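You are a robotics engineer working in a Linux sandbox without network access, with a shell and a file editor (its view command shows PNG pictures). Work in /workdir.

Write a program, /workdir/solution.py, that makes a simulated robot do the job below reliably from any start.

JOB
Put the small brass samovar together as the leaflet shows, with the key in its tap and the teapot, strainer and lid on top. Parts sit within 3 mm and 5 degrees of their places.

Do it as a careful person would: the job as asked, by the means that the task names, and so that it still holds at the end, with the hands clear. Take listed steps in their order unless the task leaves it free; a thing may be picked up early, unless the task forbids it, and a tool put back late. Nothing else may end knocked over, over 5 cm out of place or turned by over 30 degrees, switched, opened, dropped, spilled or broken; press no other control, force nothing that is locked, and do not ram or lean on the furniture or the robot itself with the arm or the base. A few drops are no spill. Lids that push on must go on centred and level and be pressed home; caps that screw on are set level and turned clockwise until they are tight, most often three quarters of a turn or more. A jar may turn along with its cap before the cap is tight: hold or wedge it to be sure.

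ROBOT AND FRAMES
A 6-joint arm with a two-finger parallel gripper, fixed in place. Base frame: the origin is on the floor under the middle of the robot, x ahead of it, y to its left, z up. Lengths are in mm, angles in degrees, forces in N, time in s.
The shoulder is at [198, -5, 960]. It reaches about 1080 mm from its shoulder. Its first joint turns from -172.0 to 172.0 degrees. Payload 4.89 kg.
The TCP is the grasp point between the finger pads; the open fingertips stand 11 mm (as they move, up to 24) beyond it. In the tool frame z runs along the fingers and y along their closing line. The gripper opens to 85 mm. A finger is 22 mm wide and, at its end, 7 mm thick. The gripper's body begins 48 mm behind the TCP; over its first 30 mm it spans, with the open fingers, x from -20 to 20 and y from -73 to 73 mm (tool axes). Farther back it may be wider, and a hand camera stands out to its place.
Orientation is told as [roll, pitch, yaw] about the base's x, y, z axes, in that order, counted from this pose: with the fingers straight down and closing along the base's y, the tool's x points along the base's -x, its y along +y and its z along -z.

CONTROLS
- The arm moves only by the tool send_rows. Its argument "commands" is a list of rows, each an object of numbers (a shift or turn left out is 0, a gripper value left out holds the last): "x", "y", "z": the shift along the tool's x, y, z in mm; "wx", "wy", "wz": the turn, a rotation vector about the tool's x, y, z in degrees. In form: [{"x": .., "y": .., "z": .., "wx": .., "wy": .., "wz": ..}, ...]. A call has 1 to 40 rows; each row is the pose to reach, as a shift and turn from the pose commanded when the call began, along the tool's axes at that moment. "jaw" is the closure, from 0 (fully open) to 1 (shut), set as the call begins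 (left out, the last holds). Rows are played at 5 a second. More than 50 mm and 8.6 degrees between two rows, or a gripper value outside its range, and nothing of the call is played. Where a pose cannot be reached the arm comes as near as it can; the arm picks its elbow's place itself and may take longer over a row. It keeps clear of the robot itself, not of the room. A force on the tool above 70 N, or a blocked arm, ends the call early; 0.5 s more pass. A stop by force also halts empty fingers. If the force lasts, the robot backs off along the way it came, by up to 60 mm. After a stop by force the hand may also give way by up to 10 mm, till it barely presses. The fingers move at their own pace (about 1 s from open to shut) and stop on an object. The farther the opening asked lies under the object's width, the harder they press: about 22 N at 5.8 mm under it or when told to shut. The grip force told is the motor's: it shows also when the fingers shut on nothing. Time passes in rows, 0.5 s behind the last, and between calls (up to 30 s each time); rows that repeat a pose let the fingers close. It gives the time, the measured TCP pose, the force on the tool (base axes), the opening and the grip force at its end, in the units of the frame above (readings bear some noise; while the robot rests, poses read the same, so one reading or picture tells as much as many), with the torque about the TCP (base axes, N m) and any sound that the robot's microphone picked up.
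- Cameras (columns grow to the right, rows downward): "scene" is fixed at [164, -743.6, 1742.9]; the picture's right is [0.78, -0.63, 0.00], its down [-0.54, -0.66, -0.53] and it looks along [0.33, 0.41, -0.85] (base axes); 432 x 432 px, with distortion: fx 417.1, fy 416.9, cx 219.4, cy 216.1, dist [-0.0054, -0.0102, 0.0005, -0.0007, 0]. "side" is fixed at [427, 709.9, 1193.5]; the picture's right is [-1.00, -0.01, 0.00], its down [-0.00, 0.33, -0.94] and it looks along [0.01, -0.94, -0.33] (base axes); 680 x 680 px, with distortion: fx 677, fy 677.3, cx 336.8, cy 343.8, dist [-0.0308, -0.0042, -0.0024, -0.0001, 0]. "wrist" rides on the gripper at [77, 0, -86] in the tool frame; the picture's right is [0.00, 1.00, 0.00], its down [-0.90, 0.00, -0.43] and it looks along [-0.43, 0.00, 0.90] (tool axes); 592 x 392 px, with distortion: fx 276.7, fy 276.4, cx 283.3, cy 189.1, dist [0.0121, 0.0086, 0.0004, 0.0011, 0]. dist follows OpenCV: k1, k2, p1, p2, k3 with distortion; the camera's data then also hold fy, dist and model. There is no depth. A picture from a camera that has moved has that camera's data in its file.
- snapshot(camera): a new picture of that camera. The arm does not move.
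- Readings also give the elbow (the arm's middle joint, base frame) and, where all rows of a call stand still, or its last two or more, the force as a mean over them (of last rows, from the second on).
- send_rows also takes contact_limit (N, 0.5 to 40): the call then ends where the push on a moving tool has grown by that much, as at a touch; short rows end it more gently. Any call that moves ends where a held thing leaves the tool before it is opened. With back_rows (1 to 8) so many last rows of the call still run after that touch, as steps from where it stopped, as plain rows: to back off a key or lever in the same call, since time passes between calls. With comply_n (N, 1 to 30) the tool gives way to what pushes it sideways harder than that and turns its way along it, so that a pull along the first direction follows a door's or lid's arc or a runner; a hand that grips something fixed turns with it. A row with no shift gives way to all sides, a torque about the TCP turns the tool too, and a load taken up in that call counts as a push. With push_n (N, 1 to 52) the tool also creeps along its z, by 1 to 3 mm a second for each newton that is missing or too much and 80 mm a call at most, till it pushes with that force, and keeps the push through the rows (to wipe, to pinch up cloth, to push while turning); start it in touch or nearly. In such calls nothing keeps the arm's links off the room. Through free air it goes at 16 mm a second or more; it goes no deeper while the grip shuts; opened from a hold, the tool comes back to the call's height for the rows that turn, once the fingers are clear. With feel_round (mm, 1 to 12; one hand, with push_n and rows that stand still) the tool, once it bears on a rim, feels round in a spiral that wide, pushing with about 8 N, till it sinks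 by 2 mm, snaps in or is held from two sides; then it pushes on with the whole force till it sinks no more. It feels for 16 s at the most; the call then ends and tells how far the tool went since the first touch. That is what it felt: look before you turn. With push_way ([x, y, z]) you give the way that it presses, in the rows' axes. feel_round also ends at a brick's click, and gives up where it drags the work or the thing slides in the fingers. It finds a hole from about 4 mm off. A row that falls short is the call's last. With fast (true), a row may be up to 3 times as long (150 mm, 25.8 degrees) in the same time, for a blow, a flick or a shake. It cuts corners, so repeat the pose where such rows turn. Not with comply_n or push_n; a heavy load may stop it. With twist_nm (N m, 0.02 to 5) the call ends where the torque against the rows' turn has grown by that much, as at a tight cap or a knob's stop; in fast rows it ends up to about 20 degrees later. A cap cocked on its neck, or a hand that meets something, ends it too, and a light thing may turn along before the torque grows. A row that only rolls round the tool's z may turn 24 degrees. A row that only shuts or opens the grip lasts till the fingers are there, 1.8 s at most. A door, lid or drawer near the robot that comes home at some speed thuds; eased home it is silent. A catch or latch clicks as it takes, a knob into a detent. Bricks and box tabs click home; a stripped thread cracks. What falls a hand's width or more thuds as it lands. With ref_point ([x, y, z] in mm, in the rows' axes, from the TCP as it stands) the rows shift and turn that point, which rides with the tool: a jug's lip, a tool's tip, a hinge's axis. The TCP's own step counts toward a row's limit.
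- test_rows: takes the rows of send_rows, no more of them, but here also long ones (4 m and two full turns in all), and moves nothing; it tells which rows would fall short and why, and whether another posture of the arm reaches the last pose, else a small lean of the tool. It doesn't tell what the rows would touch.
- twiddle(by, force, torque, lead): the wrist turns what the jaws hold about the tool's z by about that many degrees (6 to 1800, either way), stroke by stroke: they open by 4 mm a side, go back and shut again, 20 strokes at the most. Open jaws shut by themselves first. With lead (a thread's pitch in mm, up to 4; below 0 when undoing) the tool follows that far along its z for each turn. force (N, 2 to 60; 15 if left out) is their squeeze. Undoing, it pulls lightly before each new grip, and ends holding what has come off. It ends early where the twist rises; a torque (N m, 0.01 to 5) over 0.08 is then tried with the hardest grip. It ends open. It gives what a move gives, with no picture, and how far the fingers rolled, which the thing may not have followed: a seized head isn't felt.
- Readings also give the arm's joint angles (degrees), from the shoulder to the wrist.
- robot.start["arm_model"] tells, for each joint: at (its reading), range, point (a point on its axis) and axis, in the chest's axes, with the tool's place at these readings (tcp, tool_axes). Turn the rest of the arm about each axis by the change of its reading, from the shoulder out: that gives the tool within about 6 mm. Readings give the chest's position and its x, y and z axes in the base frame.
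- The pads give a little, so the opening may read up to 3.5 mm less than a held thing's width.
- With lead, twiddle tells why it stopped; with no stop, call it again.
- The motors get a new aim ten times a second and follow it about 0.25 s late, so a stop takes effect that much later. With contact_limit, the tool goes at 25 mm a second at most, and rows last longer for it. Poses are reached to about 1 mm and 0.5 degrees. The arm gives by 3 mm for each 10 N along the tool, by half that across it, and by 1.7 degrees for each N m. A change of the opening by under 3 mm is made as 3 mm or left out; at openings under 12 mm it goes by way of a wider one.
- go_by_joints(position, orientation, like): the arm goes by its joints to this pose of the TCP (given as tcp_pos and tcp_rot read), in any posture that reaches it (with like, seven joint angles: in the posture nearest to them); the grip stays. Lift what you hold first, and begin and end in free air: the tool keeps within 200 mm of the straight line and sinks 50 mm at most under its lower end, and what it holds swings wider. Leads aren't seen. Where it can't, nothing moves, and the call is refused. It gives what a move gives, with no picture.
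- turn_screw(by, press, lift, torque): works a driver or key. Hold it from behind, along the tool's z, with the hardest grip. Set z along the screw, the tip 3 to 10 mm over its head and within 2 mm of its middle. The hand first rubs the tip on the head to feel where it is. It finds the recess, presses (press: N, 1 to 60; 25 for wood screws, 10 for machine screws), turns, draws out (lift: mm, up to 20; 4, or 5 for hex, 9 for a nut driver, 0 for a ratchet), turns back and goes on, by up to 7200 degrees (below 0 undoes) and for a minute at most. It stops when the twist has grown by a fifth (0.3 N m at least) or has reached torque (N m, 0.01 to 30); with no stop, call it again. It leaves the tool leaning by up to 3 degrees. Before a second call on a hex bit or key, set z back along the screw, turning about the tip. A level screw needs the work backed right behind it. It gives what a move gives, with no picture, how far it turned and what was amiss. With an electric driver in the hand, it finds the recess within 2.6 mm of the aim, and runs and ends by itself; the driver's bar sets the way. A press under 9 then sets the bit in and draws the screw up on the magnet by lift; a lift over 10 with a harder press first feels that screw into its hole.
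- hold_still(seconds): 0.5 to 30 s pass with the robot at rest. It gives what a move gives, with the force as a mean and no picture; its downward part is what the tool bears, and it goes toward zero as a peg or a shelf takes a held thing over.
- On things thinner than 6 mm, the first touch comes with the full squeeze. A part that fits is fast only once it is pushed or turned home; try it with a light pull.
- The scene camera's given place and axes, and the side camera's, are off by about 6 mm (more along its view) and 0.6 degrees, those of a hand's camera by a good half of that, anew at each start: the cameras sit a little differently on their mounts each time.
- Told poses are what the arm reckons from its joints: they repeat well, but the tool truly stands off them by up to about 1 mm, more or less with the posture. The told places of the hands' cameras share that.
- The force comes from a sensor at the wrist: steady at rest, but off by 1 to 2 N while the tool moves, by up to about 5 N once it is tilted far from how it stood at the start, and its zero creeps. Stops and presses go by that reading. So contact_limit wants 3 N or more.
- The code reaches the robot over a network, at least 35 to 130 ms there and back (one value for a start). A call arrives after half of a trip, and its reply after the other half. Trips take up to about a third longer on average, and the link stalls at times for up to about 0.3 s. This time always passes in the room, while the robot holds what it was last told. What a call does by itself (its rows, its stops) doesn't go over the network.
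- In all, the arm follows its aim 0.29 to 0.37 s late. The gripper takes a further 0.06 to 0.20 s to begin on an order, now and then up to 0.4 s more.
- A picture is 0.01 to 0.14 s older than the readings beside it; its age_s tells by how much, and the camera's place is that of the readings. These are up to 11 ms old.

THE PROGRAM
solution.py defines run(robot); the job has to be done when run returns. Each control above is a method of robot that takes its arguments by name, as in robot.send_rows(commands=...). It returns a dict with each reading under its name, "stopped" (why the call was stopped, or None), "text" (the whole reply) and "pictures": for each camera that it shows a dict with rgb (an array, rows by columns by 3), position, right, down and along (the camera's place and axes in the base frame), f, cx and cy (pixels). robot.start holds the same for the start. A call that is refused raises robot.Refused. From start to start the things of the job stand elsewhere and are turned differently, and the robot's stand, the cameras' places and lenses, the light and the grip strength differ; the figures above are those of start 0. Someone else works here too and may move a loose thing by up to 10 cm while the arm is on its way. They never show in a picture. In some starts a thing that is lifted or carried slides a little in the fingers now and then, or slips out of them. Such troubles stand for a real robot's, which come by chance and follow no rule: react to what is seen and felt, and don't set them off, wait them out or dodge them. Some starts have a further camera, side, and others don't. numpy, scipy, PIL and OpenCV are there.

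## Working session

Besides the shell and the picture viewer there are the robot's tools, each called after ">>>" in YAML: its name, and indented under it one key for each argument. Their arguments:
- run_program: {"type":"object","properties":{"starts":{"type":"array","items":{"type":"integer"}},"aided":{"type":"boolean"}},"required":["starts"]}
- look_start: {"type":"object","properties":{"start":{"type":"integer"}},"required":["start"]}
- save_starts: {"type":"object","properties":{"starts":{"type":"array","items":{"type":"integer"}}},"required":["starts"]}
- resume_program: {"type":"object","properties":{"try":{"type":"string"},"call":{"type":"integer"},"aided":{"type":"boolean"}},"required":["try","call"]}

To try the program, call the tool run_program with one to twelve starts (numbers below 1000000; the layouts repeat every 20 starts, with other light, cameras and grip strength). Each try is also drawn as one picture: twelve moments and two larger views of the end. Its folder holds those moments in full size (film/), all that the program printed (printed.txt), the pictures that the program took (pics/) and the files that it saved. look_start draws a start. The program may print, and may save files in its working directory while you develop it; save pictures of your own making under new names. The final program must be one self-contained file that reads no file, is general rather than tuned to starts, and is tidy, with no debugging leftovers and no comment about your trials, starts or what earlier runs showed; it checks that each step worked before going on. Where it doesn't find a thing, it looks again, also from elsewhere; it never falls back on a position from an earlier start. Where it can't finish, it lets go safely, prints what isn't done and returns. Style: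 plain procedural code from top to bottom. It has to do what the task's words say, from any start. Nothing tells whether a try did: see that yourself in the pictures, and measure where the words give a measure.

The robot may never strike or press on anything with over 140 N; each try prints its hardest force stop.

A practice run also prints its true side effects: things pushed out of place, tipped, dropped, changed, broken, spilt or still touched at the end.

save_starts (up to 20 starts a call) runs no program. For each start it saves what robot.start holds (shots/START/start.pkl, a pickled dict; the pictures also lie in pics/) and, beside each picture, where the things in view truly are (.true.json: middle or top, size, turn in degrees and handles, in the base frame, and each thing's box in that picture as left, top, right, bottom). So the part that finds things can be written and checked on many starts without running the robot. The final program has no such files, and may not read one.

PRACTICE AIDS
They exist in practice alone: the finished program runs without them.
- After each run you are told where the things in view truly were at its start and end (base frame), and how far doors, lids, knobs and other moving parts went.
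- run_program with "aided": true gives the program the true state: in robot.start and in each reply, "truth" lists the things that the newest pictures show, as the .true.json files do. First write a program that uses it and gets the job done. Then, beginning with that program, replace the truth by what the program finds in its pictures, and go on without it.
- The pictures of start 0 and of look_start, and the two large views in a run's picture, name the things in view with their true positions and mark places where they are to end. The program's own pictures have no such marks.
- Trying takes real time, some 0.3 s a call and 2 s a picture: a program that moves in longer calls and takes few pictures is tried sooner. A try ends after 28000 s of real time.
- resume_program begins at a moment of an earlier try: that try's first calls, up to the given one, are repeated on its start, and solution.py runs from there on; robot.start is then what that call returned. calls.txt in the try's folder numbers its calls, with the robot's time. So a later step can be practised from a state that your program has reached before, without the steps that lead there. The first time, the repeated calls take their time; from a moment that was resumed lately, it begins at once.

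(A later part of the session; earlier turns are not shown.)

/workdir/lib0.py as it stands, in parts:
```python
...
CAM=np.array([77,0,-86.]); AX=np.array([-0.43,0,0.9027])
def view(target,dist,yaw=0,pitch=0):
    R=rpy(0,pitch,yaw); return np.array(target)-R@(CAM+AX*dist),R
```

View /workdir/v/p0.png

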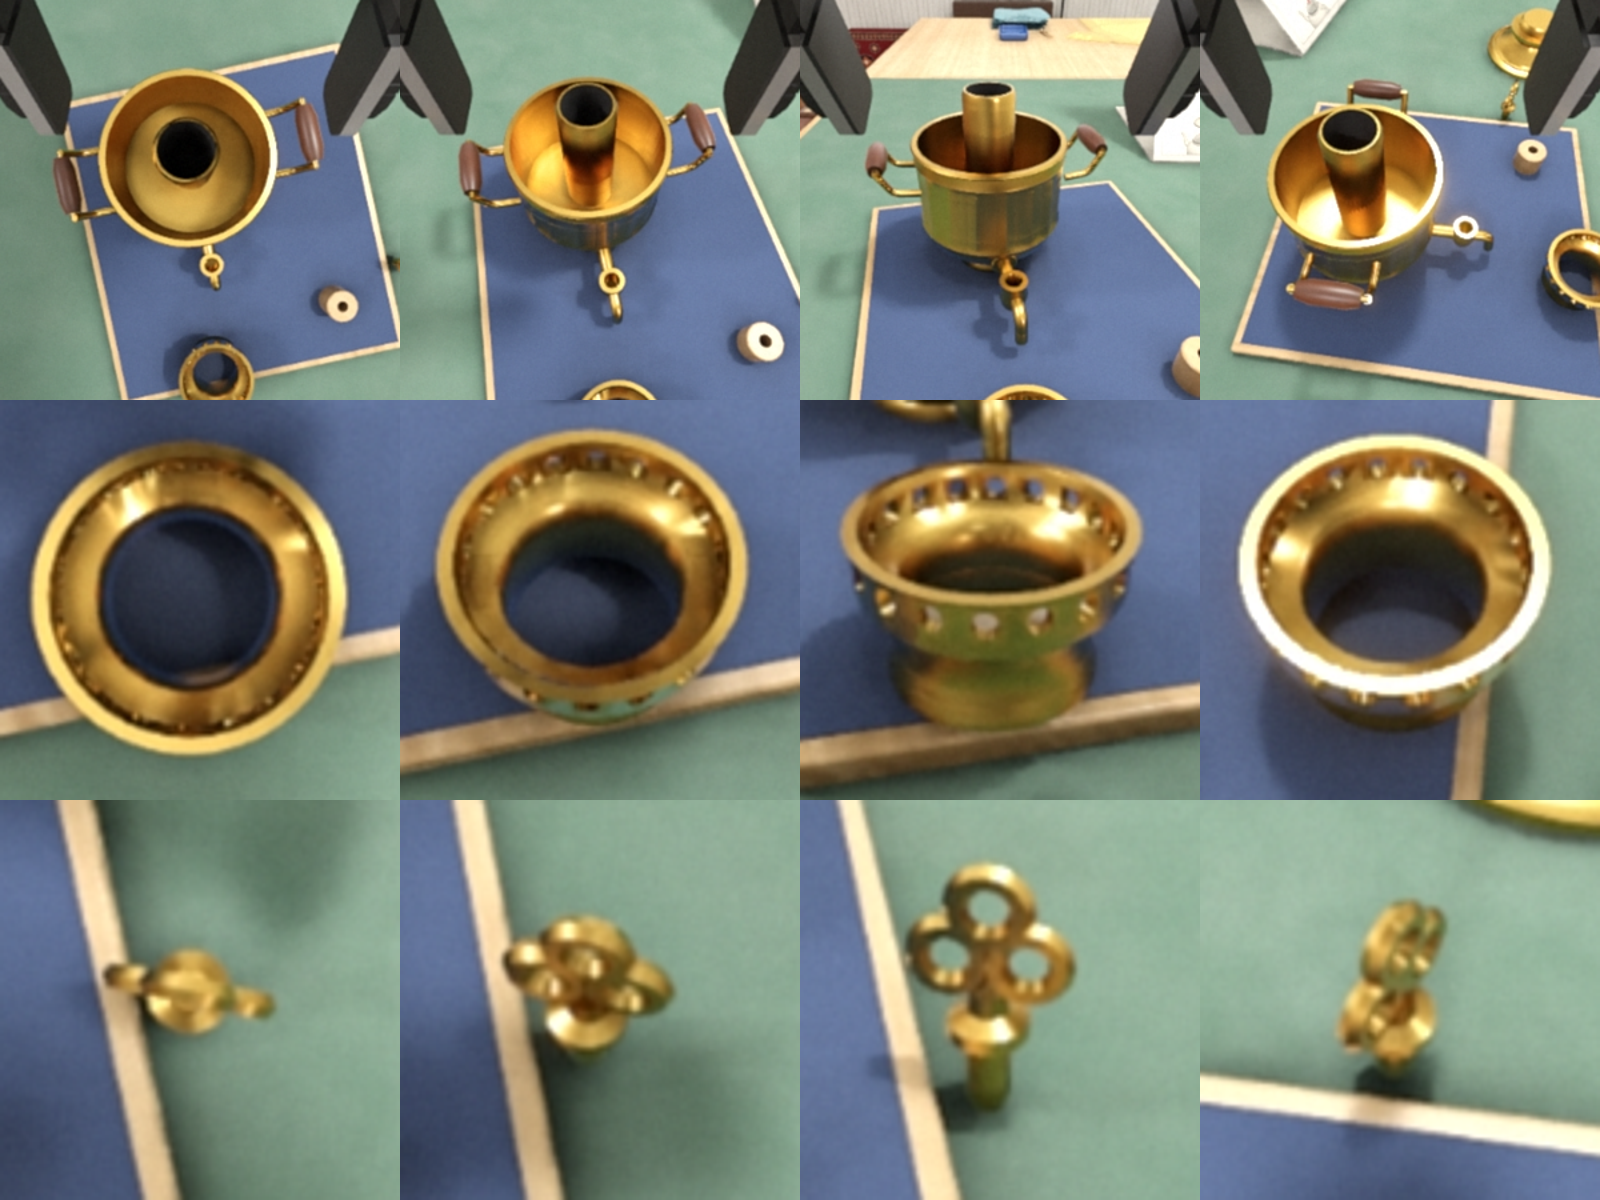

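View /workdir/v/p1.png

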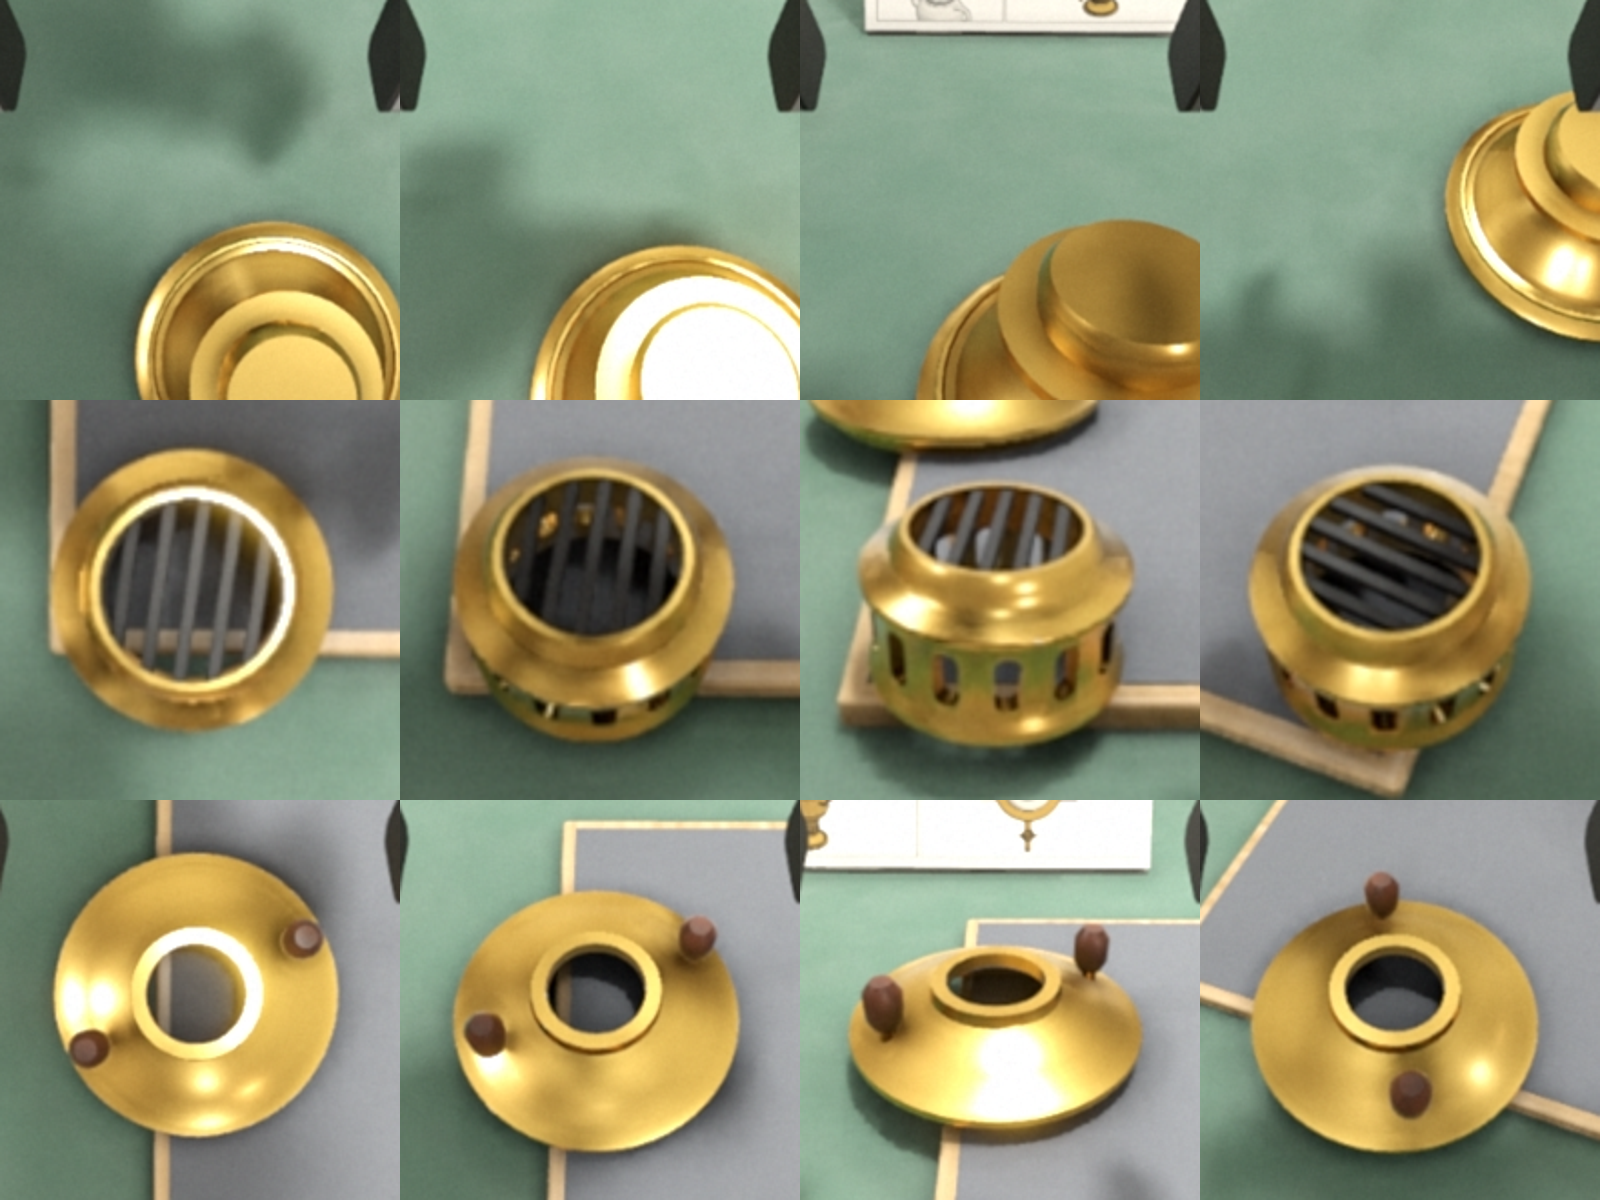

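View /workdir/v/p2.png

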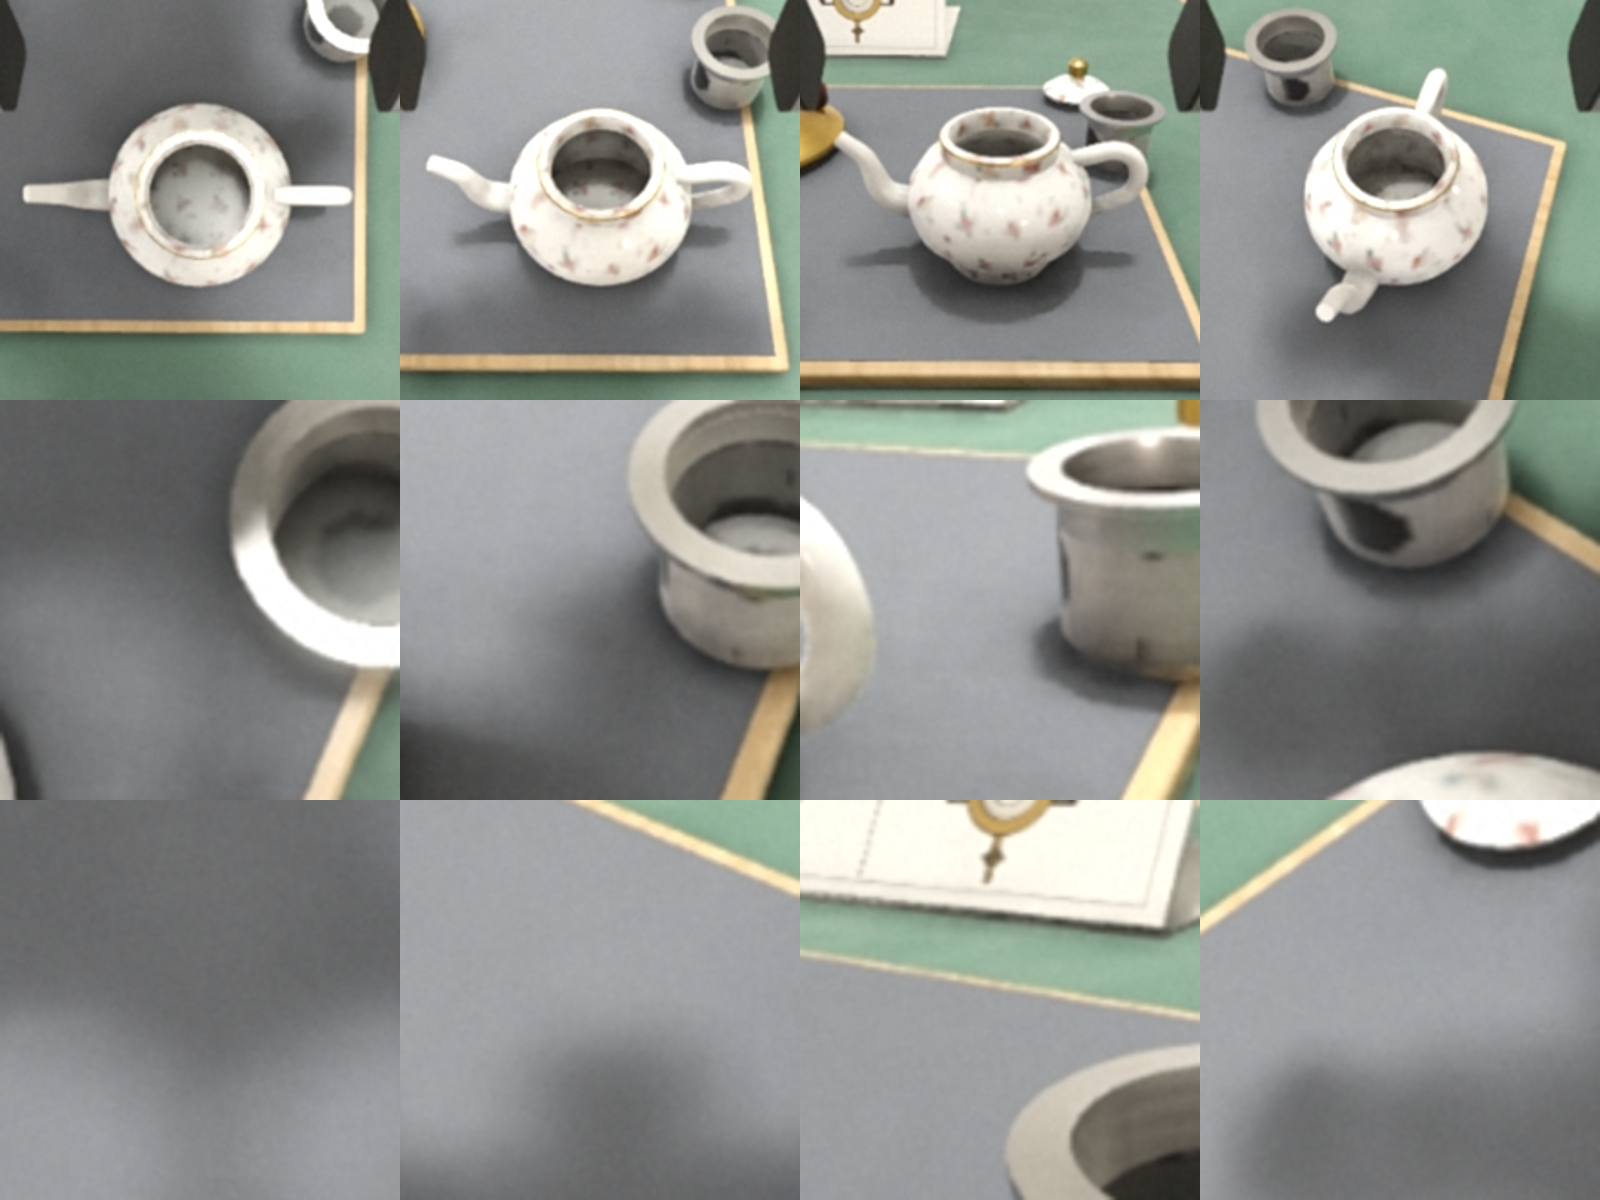

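```bash
cd /workdir; cat runs/004*/printed.txt | head; python3 -c "
import pickle,glob,numpy as np
exec(open('lib0.py').read())
o=pickle.load(open(glob.glob('runs/004*/parts.pkl')[0],'rb'))
for i,r in enumerate(o):
    n=r['name'];T=r['T'];c=np.array(T['centre']); d=150+T['size'][2]/2+ (40 if 'boiler' in n or n.endswith('teapot') else 0)
    y,p=((0,25.5),(0,0),(0,-30),(-70,-5),(70,-5))[i%5]
    tt={t['name']:t['centre'] for t in r['truth']}
    if i>=28 or i%5==0: print(n[:12],r['time'],(np.array(r['tcp_pos'])-view(c,d,y,p)[0]).round(1),r['tcp_rot'],r['joint angles'], tt.get('samovar foot'),tt.get('small rose teapot'))
print(o[-1]['text'])
"; sed -n 130,182p runs/004*/calls.txt | tr '\n' ';'
```

```text
130 176.4 s send_rows;131 177.9 s send_rows;132 179.4 s send_rows;133 179.5 s snapshot;134 180.6 s send_rows;135 183.3 s send_rows;136 184.6 s send_rows;137 184.7 s snapshot;138 185.6 s send_rows;139 189.9 s send_rows;140 191.2 s send_rows;141 191.2 s snapshot;142 192.2 s send_rows;143 194.3 s send_rows;144 196.0 s send_rows;145 196.0 s snapshot;146 197.5 s send_rows;147 199.1 s send_rows;148 200.8 s send_rows;149 200.9 s snapshot;150 202.2 s send_rows;151 203.7 s send_rows;152 205.4 s send_rows;153 205.5 s snapshot;154 206.8 s send_rows;155 209.5 s send_rows;156 211.2 s send_rows;157 211.2 s snapshot;158 212.6 s send_rows;159 216.9 s send_rows;160 218.6 s send_rows;161 218.6 s snapshot;162 219.9 s send_rows;163 222.5 s send_rows;164 224.2 s send_rows;165 224.2 s snapshot;166 225.6 s send_rows;167 227.3 s send_rows;168 229.0 s send_rows;169 229.0 s snapshot;170 230.3 s send_rows;171 231.9 s send_rows;172 233.7 s send_rows;173 233.7 s snapshot;174 235.0 s send_rows;175 237.8 s send_rows;176 239.5 s send_rows;177 239.6 s snapshot;178 240.9 s send_rows;179 244.6 s send_rows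;180 246.3 s send_rows;181 246.4 s snapshot;Traceback (most recent call last):
  File "<string>", line 9, in <module>
    if i>=28 or i%5==0: print(n[:12],r['time'],(np.array(r['tcp_pos'])-view(c,d,y,p)[0]).round(1),r['tcp_rot'],r['joint angles'], tt.get('samovar foot'),tt.get('small rose teapot'))
                                     ~^^^^^^^^
KeyError: 'time'
```

```bash
cd /workdir; python3 -c "
import pickle,glob,numpy as np
exec(open('lib0.py').read())
o=pickle.load(open(glob.glob('runs/004*/parts.pkl')[0],'rb'))
print(o[0].keys(), o[0]['text'], {k:v for k,v in o[0]['pictures']['wrist'].items() if k!='rgb'})
for i,r in enumerate(o):
    n=r['name'];T=r['T'];c=np.array(T['centre']); d=150+T['size'][2]/2+ (40 if 'boiler' in n or n.endswith('teapot') else 0)
    y,p=((0,25.5),(0,0),(0,-30),(-70,-5),(70,-5))[i%5]
    tt={t['name']:t['centre'] for t in r['truth']}
    w=r['pictures']['wrist']; P,R=view(c,d,y,p)
    if i>=28 or i%5==0: print(n[:12],(w['position']-P-R@CAM).round(1),(w['along']-R@AX).round(3), tt.get('samovar foot'),tt.get('small rose teapot'))
"
```

```text
dict_keys(['stopped', 'text', 'taken', 'truth', 'pictures', 'name', 'T']) taken {'position': array([ 631.4,   48.3, 1079.4]), 'right': array([ 0.007 ,  1.    , -0.0013]), 'down': array([ 1.   , -0.007, -0.001]), 'along': array([-0.001 , -0.0013, -1.    ]), 'f': 276.7, 'cx': 283.3, 'cy': 189.1, 'fy': 276.4, 'dist': array([0.0121, 0.0086, 0.0004, 0.0011, 0.    ]), 'model': 'radial', 'age_s': 0.05}
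samovar boil [ 0.3 -0.7  0.4] [-0.    -0.001 -0.   ] [566.0, -251.0, 763.0] [524.0, -617.0, 781.0]
teapot crown [ 0.4 -1.2  0. ] [-0.001 -0.002 -0.   ] [566.0, -251.0, 763.0] [524.0, -617.0, 781.0]
tap key [-0.7 -1.5  0.2] [-0.002  0.001 -0.   ] [566.0, -251.0, 763.0] [524.0, -617.0, 781.0]
samovar foot [-0.2 -1.5 -0.1] [-0.001 -0.002 -0.   ] [502.0, -283.0, 763.0] [524.0, -617.0, 781.0]
fire grate [-0.5 -1.5  0.4] [-0.002 -0.    -0.   ] [502.0, -283.0, 763.0] [524.0, -617.0, 781.0]
boiler lid [-1.4 -0.8 -0.3] [ 0.001 -0.002 -0.   ] [502.0, -283.0, 763.0] [524.0, -617.0, 781.0]
boiler lid [-0.4 -0.8  0.2] [-0.003 -0.002  0.   ] [502.0, -283.0, 763.0] [524.0, -617.0, 781.0]
boiler lid [-0.7 -0.3  0.6] [ 0.002 -0.002 -0.001] [502.0, -283.0, 763.0] [524.0, -617.0, 781.0]
small rose t [-0.6 -1.5  0.4] [-0.002  0.001 -0.   ] [502.0, -283.0, 763.0] [524.0, -617.0, 781.0]
small rose t [-0.3 -0.3  0.6] [-0.002 -0.004 -0.001] [502.0, -283.0, 763.0] [524.0, -617.0, 781.0]
small rose t [-0.7 -0.6  0.9] [-0.003 -0.004 -0.004] [502.0, -283.0, 763.0] [524.0, -617.0, 781.0]
small rose t [-1.4 -0.7  0.3] [ 0.002 -0.003  0.002] [502.0, -283.0, 763.0] [524.0, -617.0, 781.0]
small rose t [-1.2 -0.2  0.1] [ 0.001 -0.    -0.   ] [502.0, -283.0, 763.0] [524.0, -617.0, 781.0]
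tea strainer [-43.1   2.8  -5.8] [0.132 0.131 0.017] [502.0, -283.0, 763.0] [524.0, -617.0, 781.0]
tea strainer [-34.9 -22.8 -18.2] [0.08  0.283 0.091] [502.0, -283.0, 763.0] [524.0, -617.0, 781.0]
tea strainer [-20.9 -40.6 -27.6] [-0.001  0.389  0.152] [502.0, -283.0, 763.0] [524.0, -614.0, 781.0]
tea strainer [-69.2 -12.3  -5.1] [0.288 0.219 0.013] [502.0, -283.0, 763.0] [524.0, -614.0, 781.0]
tea strainer [ -6.1   1.7 -16.1] [-0.089  0.141  0.08 ] [502.0, -283.0, 763.0] [524.0, -614.0, 781.0]
small rose t [-75.1  20.4   2.3] [0.184 0.228 0.044] [502.0, -283.0, 763.0] [524.0, -614.0, 781.0]
small rose t [-55.6 -16.3 -16.5] [0.063 0.45  0.158] [502.0, -283.0, 763.0] [524.0, -614.0, 781.0]
small rose t [-30.5 -40.8 -33.1] [-0.085  0.599  0.258] [502.0, -283.0, 763.0] [524.0, -614.0, 781.0]
small rose t [-112.4   -7.     1.3] [0.407 0.396 0.052] [502.0, -283.0, 763.0] [524.0, -614.0, 781.0]
small rose t [-56.4  26.4 -18.6] [0.066 0.2   0.165] [502.0, -283.0, 763.0] [524.0, -614.0, 781.0]
```

```bash
cd /workdir
cat > lib0.py <<'EOF'
import numpy as np, cv2, pickle, json
from scipy.spatial.transform import Rotation as Rot
R0=np.diag([-1.,1,-1])
def rpy(r,p,y): return Rot.from_euler('xyz',[r,p,y],degrees=True).as_matrix()@R0
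def rz(a): return Rot.from_euler('z',a,degrees=True).as_matrix()
S={'T':{}}
def note(r):
    for t in r.get('truth',[]): S['T'][t['name'].replace('small rose ','').replace('samovar ','')]=t
    if 'tcp_pos' in r:
        S['r']=r; S['p']=np.array(r['tcp_pos'],float); S['R']=rpy(*r['tcp_rot'])
    return r
def begin(robot):
    S['robot']=robot; note(robot.start); S['pics']=[]
def move(p=None,R=None,jaw=None,step=45,astep=8,hold=1,**kw):
    robot=S['robot']; p=S['p'] if p is None else np.array(p,float); R=S['R'] if R is None else R
    while True:
        d=S['R'].T@(p-S['p']); w=Rot.from_matrix(S['R'].T@R).as_rotvec(degrees=True)
        n=max(1,int(np.ceil(max(np.linalg.norm(d)/step,np.linalg.norm(w)/astep))))
        m=min(n,40-hold)
        rows=[dict(zip(('x','y','z','wx','wy','wz'),map(float,np.r_[d,w]*(i+1)/n))) for i in range(m)]
        rows+= [dict(rows[-1]) for _ in range(hold)]
        if jaw is not None: kw['jaw']=float(jaw)
        r=note(robot.send_rows(commands=rows,**kw))
        if r['stopped']: print('STOP',r['stopped']); return r
        if m==n:
            if np.linalg.norm(p-S['p'])>3: print('SHORT',p,r['text'])
            return r
def grip(w):
    return note(S['robot'].send_rows(commands=[{}]*5,jaw=float(np.clip(1-w/85,0,1))))
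def snap(cam='wrist',**tag):
    r=note(S['robot'].snapshot(camera=cam)); q=dict(r['pictures'][cam]); q.update(tag,cam=cam,p=S['p'],R=S['R'],w=S['r']['grip_width'],T=dict(S['T'])); S['pics'].append(q); return q
def tip(w): return 11+np.sqrt(57.5**2-(37-(85.4-w)/2)**2)-44
CAM=np.array([77,0,-86.]); AX=np.array([-0.43,0,0.9027])
def view(target,dist,yaw=0,pitch=0):
    R=rpy(0,pitch,yaw); return np.array(target)-R@(CAM+AX*dist),R
def brief(tag=''):
    r=S['r']; print(tag,r['time'],r['tcp_pos'],r['tcp_rot'],'F',r['wrist_force'],'M',r['ft_torque'],'w',r['grip_width'],r['grasp_force'],r.get('sound',''))
def axis(n):
    t=S['T'][n]; c=np.array(t['centre']); off={'boiler':[0,24,0],'teapot':[4,0,0]}.get(n,[0,0,0])
    c=c+rz(t['yaw'])@off; c[2]=t['foot_top_z'][0]; return c
def wrap(a,m=360): return (a+m/2)%m-m/2
EOF
cat > explore3.py <<'EOF'
def run(robot):
    begin(robot)
    sc=robot.start['pictures']['side']
    move([*S['p'][:2],1080],jaw=0)
    G={'fire grate':(56,10,0),'boiler':(37,118,0),'tap key':(3,28,0),'boiler lid':(50,20,0),'teapot crown':(59,24,0),'teapot':(50,55,0),'tea strainer':(49,32,0),'teapot lid':(11,21,0),'foot':(48,37,0)}
    a=sc['along']; az=np.degrees(np.arctan2(a[1],a[0]))
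    try:
      for n,(w,h,_) in G.items():
        c=axis(n); move([c[0],c[1],1000]); snap('scene'); c=axis(n)
        yaw=wrap(S['T'][n]['yaw'],180) if n in('tap key','boiler lid','teapot','boiler') else 0
        R=rpy(0,0,yaw); P=c+[0,0,h+tip(w)]
        move(P+[0,0,70],R,jaw=max(0,1-(w+24)/85)); move(P+[0,0,70],R); snap(name=n,k='above'); move(P,R,contact_limit=5); brief(n+' at'); r=grip(0); brief(' grip')
        move(P+[0,0,30],R,step=10); move([*P[:2],1050],R,hold=3); brief(' lifted'); snap(name=n,k='held')
        d=330 if n=='boiler' else 250
        Q=sc['position']+a*d; Q[2]=sc['position'][2]-0.15*d
        move([520,250,1080]); R1=rpy(0,0,wrap(az+180)); 
        move(Q+[0,0,h*0.5+tip(w)],R1,hold=2); snap('side',name=n,k='level')
        R2=rpy(0,0,wrap(az+180)-90); move(Q+[0,0,h*0.5+tip(w)],R2,hold=2); snap('side',name=n,k='level90')
        R3=rpy(0,-55,wrap(az+180)); Q2=sc['position']+a*(d+10); move(Q2-R3[:,2]*(h*0.5+tip(w)),R3,hold=2); snap('side',name=n,k='under')
        move([520,250,1080],R); move([*P[:2],1050],R); move(P+[0,0,10],R); move(P,R,contact_limit=4); brief(' back'); grip(w+20); brief(' open'); move([*P[:2],1000],R)
    finally:
      pickle.dump(S['pics'],open('pics.pkl','wb'))
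EOF
cat lib0.py explore3.py > solution.py; cat shots/2/pics/000_side.json
```

```text
{"position": [219.1, 640.6, 1100.6], "right": [-0.9188, -0.3947, 0.0], "down": [-0.113, 0.2631, -0.9581], "along": [0.3782, -0.8803, -0.2863], "f": 844.7, "cx": 336.8, "cy": 343.8, "fy": 845.1, "dist": [-0.0308, -0.0042, -0.0024, -0.0001, 0], "model": "radial", "age_s": 0.118}
```

>>> run_program:
  starts: [2]
  aided: true

```text
start 2: the program ran to its end; ended at 398 s after 208 calls; force stops 0; side effects: sv lid on the floor; sv sieve on the floor; picture: runs/005_start2/film.png
truly, at the start (base frame, mm): samovar foot middle [651.0, -240.0, 763.0], turned -168.0 degrees; fire grate middle [508.0, -458.0, 766.0], turned 175.0 degrees; samovar boiler middle [627.0, -9.0, 819.0], turned 142.0 degrees; tap key middle [463.0, 56.0, 774.0], turned -107.0 degrees; boiler lid middle [610.0, -440.0, 768.0], turned -90.0 degrees; teapot crown middle [451.0, 167.0, 767.0], turned 42.0 degrees; small rose teapot middle [440.0, -604.0, 781.0], turned 169.0 degrees; tea strainer middle [561.0, -652.0, 758.0], turned -126.0 degrees; small rose teapot lid middle [650.0, -618.0, 765.0], turned 105.0 degrees; grey felt board middle [550.0, -500.0, 744.0], turned -90.0 degrees
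truly, at the end (base frame, mm): samovar foot middle [649.0, -239.0, 763.0], turned -169.0 degrees; fire grate middle [507.0, -458.0, 766.0], turned 170.0 degrees; samovar boiler middle [618.0, 1.0, 819.0], turned 144.0 degrees; tap key middle [463.0, 57.0, 774.0], turned -107.0 degrees; teapot crown middle [455.0, 174.0, 767.0], turned 53.0 degrees; small rose teapot middle [440.0, -604.0, 781.0], turned 169.0 degrees; samovar leaflet middle [873.0, -154.0, 873.0], turned -86.0 degrees; grey felt board middle [550.0, -500.0, 744.0], turned -90.0 degrees; blue felt board middle [560.0, 42.0, 755.0], turned -96.0 degrees
-652. 1050.] time: 296.8
tcp_pos: [557.3, -651.7, 1046.0]
tcp_rot: [0.2, 0.3, -0.3]
wrist_force: [-0.1, 0.0, 0.2]
ft_torque: [0.0, 0.0, 0.03]
grip_width: 47.6
grasp_force: 31.0
joint angles: [-62.0, 49.1, 0.0, 33.5, 82.3, 90.2, -61.7]
elbow: [217.0, -281.0, 1237.8]
joints allow a turn about the tool's z of: [230.0, -110.0]
chest position: [-0.1, -0.3, 960.1]
chest axes: [[1.0, -0.0001, 0.0], [0.0001, 1.0, 0.0], [0.0, 0.0, 1.0]]
STOP stopped in row 4: the held thing left the tool; the commanded pose is now the measured one
 back 303.4 [561.4, -652.7, 793.5] [0.0, 0.1, 0.2] F [0.1, 0.1, 0.2] M [-0.02, 0.03, 0.03] w 0.0 27.9 
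 open 306.1 [560.9, -652.2, 793.6] [0.0, 0.1, 0.2] F [-0.7, 0.3, 0.1] M [-0.05, -0.07, 0.02] w 69.6 0.1 
teapot lid at 316.1 [650.0, -618.4, 793.8] [-0.1, 0.2, 0.3] F [0.3, 0.0, 0.5] M [-0.01, 0.05, 0.03] w 34.9 0.1 
 grip 318.3 [650.0, -618.4, 793.9] [-0.1, 0.2, 0.3] F [0.5, 0.0, 0.6] M [-0.02, 0.07, 0.03] w 13.6 35.2 
 lifted 322.3 [649.5, -617.3, 1049.6] [-0.4, 0.0, -0.2] F [0.3, 0.2, -0.3] M [-0.04, 0.04, 0.02] w 13.6 35.0 
SHORT [ 520.  250. 1080.] time: 327.2
tcp_pos: [517.4, 249.8, 1083.6]
tcp_rot: [-0.3, 0.0, -0.2]
wrist_force: [0.5, 0.0, 0.2]
ft_torque: [0.01, 0.08, 0.02]
grip_width: 13.6
grasp_force: 34.5
joint angles: [13.9, 2.3, 0.0, 96.4, 98.5, 90.3, 14.1]
elbow: [75.0, 11.0, 1385.0]
joints allow a turn about the tool's z of: [160.0, -180.0]
chest position: [-0.1, -0.2, 960.1]
chest axes: [[1.0, 0.0001, 0.0], [-0.0001, 1.0, 0.0], [0.0, 0.0, 1.0]]
STOP stopped in row 13: the held thing left the tool; the commanded pose is now the measured one
 back 349.5 [650.2, -618.2, 793.9] [0.1, -0.2, 0.2] F [-0.4, -0.2, 0.5] M [0.02, -0.04, 0.03] w 0.0 27.7 
 open 351.8 [650.2, -618.2, 793.9] [0.1, -0.2, 0.2] F [0.0, -0.4, 0.8] M [0.06, 0.02, 0.04] w 30.8 0.1 
foot at 362.6 [651.5, -239.5, 798.4] [0.3, 0.1, -0.2] F [0.2, 0.4, 0.3] M [-0.05, 0.05, 0.03] w 72.0 0.0 
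 grip 364.9 [651.8, -239.6, 798.3] [0.1, 0.0, -0.2] F [1.2, -0.7, 0.5] M [0.52, -0.04, -0.07] w 43.3 33.9 
 lifted 368.9 [650.1, -238.9, 1049.6] [-0.1, -0.2, 0.3] F [0.7, 0.1, -10.7] M [-0.01, 0.11, -0.01] w 43.3 34.6 
STOP stopped in row 2: the force on the tool changed by as much as was asked; the commanded pose now lies on the row's line, as far along as the tool got
 back 394.3 [650.9, -239.4, 803.1] [0.0, 0.1, 0.0] F [0.5, -0.3, -10.3] M [0.04, 0.06, 0.03] w 43.3 34.7 
 open 396.6 [651.1, -239.1, 804.1] [0.0, 0.1, 0.0] F [-0.9, -0.5, 0.0] M [0.07, -0.11, 0.03] w 68.0 0.1
```

```bash
cd /workdir; grep -E '^( grip| lifted| back|STOP|[a-z ]+ at )' runs/005*/printed.txt | cut -c1-170; python3 -c "
from PIL import Image
import pickle,glob
o=[q for q in pickle.load(open(glob.glob('runs/005*/pics.pkl')[0],'rb')) if q['cam']=='side']
M=Image.new('RGB',(300*6,300*5))
for i,q in enumerate(o): M.paste(Image.fromarray(q['rgb']).resize((300,300),Image.LANCZOS),(300*(i%6),300*(i//6)))
M.save('v/a.png')
"
```

```text
fire grate at 9.5 [508.2, -458.7, 778.8] [-0.1, 0.0, -0.4] F [0.1, 0.3, 0.3] M [-0.05, 0.03, 0.03] w 80.4 0.1 
 grip 11.7 [508.2, -458.7, 778.9] [-0.1, 0.0, -0.4] F [0.2, 0.6, 0.4] M [-0.07, 0.05, 0.03] w 55.6 34.3 
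 lifted 15.9 [507.4, -458.4, 1049.4] [0.0, 0.0, 0.1] F [-0.1, 0.1, -1.0] M [-0.04, -0.01, -0.02] w 55.6 34.5 
 back 42.9 [507.8, -458.1, 779.2] [0.1, -0.1, 0.1] F [0.0, 0.4, -0.2] M [-0.08, -0.02, 0.03] w 55.2 32.5 
boiler at 56.4 [611.7, -27.8, 889.9] [0.1, 0.2, -38.1] F [0.1, 0.3, 0.1] M [-0.05, 0.01, 0.02] w 61.2 0.0 
 grip 58.7 [611.6, -28.1, 890.0] [0.1, 0.2, -38.1] F [-0.7, 0.1, 0.7] M [-0.08, -0.03, 0.01] w 36.0 34.0 
 lifted 62.3 [611.5, -27.9, 1050.5] [-0.1, -0.3, -38.0] F [-0.3, 0.5, -4.7] M [-0.07, -0.03, 0.0] w 36.0 34.4 
STOP stopped in row 2: the force on the tool changed by as much as was asked; the commanded pose now lies on the row's line, as far along as the tool got
 back 86.9 [612.5, -28.0, 892.7] [-0.3, 0.0, -38.3] F [0.2, 0.0, -2.6] M [-0.03, 0.04, 0.02] w 35.6 34.9 
tap key at 100.6 [463.0, 55.9, 801.1] [0.0, 0.0, 73.2] F [0.1, 0.1, 0.2] M [-0.03, 0.02, 0.01] w 27.2 0.0 
 grip 102.9 [463.0, 55.9, 801.1] [0.0, 0.0, 73.2] F [0.0, 0.0, 0.2] M [-0.01, 0.01, 0.01] w 4.8 31.4 
 lifted 106.8 [462.2, 56.2, 1050.2] [0.0, 0.0, 73.2] F [-0.2, 0.3, -0.3] M [-0.05, -0.03, 0.0] w 4.8 31.6 
STOP stopped in row 2: the force on the tool changed by as much as was asked; the commanded pose now lies on the row's line, as far along as the tool got
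 back 126.2 [462.6, 56.0, 806.4] [0.0, 0.1, 73.0] F [0.7, 0.4, 0.6] M [-0.02, 0.09, 0.0] w 4.8 31.5 
boiler lid at 143.3 [610.1, -439.6, 790.4] [-0.1, 0.0, -90.3] F [-0.6, -0.1, 0.0] M [0.0, -0.07, 0.01] w 74.3 0.1 
 grip 145.8 [610.2, -439.5, 791.3] [0.0, -0.1, -90.3] F [-0.7, 1.1, 3.6] M [-0.05, -0.25, 0.06] w 48.0 34.7 
 lifted 149.7 [609.5, -439.7, 1049.8] [-0.2, -0.2, -89.9] F [-0.1, 0.1, -1.5] M [-0.02, -0.01, 0.01] w 48.0 34.3 
 back 170.7 [406.7, 327.2, 1055.5] [-23.6, -32.0, -172.3] F [0.9, -0.9, -2.6] M [0.19, 0.18, -0.04] w 48.0 34.4 
teapot crown at 177.9 [409.2, 318.1, 1049.9] [-22.2, -31.1, -172.6] F [1.0, -0.7, -1.0] M [0.15, 0.17, -0.01] w 83.2 0.1 
 grip 180.6 [409.3, 318.0, 1050.0] [-22.2, -31.1, -172.6] F [1.1, -0.6, -0.8] M [0.12, 0.16, 0.01] w 0.0 28.7 
 lifted 182.3 [408.8, 318.9, 1049.1] [-21.7, -30.9, -172.3] F [1.2, -1.7, -1.4] M [0.28, 0.21, -0.08] w 0.0 28.3 
 back 202.5 [450.8, 167.8, 792.6] [0.1, 0.0, -0.1] F [-0.2, -0.1, 0.2] M [0.01, -0.02, 0.01] w 0.0 28.5 
teapot at 217.9 [436.0, -603.4, 825.2] [0.1, 0.1, -11.3] F [0.7, 0.1, 0.4] M [-0.03, 0.12, 0.02] w 74.8 0.2 
 grip 220.1 [436.3, -603.9, 825.3] [0.1, 0.1, -11.3] F [0.1, 0.8, 0.3] M [-0.03, 0.04, 0.02] w 47.6 34.6 
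 lifted 223.9 [436.2, -603.1, 1049.8] [-0.1, 0.0, -10.8] F [0.5, 0.1, -1.7] M [-0.01, 0.1, 0.0] w 47.6 34.2 
STOP stopped in row 2: the force on the tool changed by as much as was asked; the commanded pose now lies on the row's line, as far along as the tool got
 back 252.7 [435.9, -603.2, 830.6] [0.0, 0.0, -11.0] F [-0.2, -0.1, 1.0] M [0.03, 0.0, 0.05] w 46.8 32.1 
tea strainer at 264.7 [561.0, -651.5, 793.6] [0.1, 0.6, 0.2] F [-0.5, -0.2, 0.8] M [0.03, -0.05, 0.03] w 73.2 0.1 
 grip 267.0 [560.9, -651.5, 793.8] [0.1, 0.6, 0.2] F [-0.5, -0.1, 0.3] M [0.01, -0.05, 0.03] w 48.9 33.7 
 lifted 271.0 [560.3, -651.2, 1049.9] [-0.1, -0.2, 0.2] F [0.2, 0.1, -0.2] M [-0.02, 0.04, 0.0] w 48.9 34.9 
STOP stopped in row 4: the held thing left the tool; the commanded pose is now the measured one
 back 303.4 [561.4, -652.7, 793.5] [0.0, 0.1, 0.2] F [0.1, 0.1, 0.2] M [-0.02, 0.03, 0.03] w 0.0 27.9 
teapot lid at 316.1 [650.0, -618.4, 793.8] [-0.1, 0.2, 0.3] F [0.3, 0.0, 0.5] M [-0.01, 0.05, 0.03] w 34.9 0.1 
 grip 318.3 [650.0, -618.4, 793.9] [-0.1, 0.2, 0.3] F [0.5, 0.0, 0.6] M [-0.02, 0.07, 0.03] w 13.6 35.2 
 lifted 322.3 [649.5, -617.3, 1049.6] [-0.4, 0.0, -0.2] F [0.3, 0.2, -0.3] M [-0.04, 0.04, 0.02] w 13.6 35.0 
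STOP stopped in row 13: the held thing left the tool; the commanded pose is now the measured one
 back 349.5 [650.2, -618.2, 793.9] [0.1, -0.2, 0.2] F [-0.4, -0.2, 0.5] M [0.02, -0.04, 0.03] w 0.0 27.7 
foot at 362.6 [651.5, -239.5, 798.4] [0.3, 0.1, -0.2] F [0.2, 0.4, 0.3] M [-0.05, 0.05, 0.03] w 72.0 0.0 
 grip 364.9 [651.8, -239.6, 798.3] [0.1, 0.0, -0.2] F [1.2, -0.7, 0.5] M [0.52, -0.04, -0.07] w 43.3 33.9 
 lifted 368.9 [650.1, -238.9, 1049.6] [-0.1, -0.2, 0.3] F [0.7, 0.1, -10.7] M [-0.01, 0.11, -0.01] w 43.3 34.6 
STOP stopped in row 2: the force on the tool changed by as much as was asked; the commanded pose now lies on the row's line, as far along as the tool got
 back 394.3 [650.9, -239.4, 803.1] [0.0, 0.1, 0.0] F [0.5, -0.3, -10.3] M [0.04, 0.06, 0.03] w 43.3 34.7 
```

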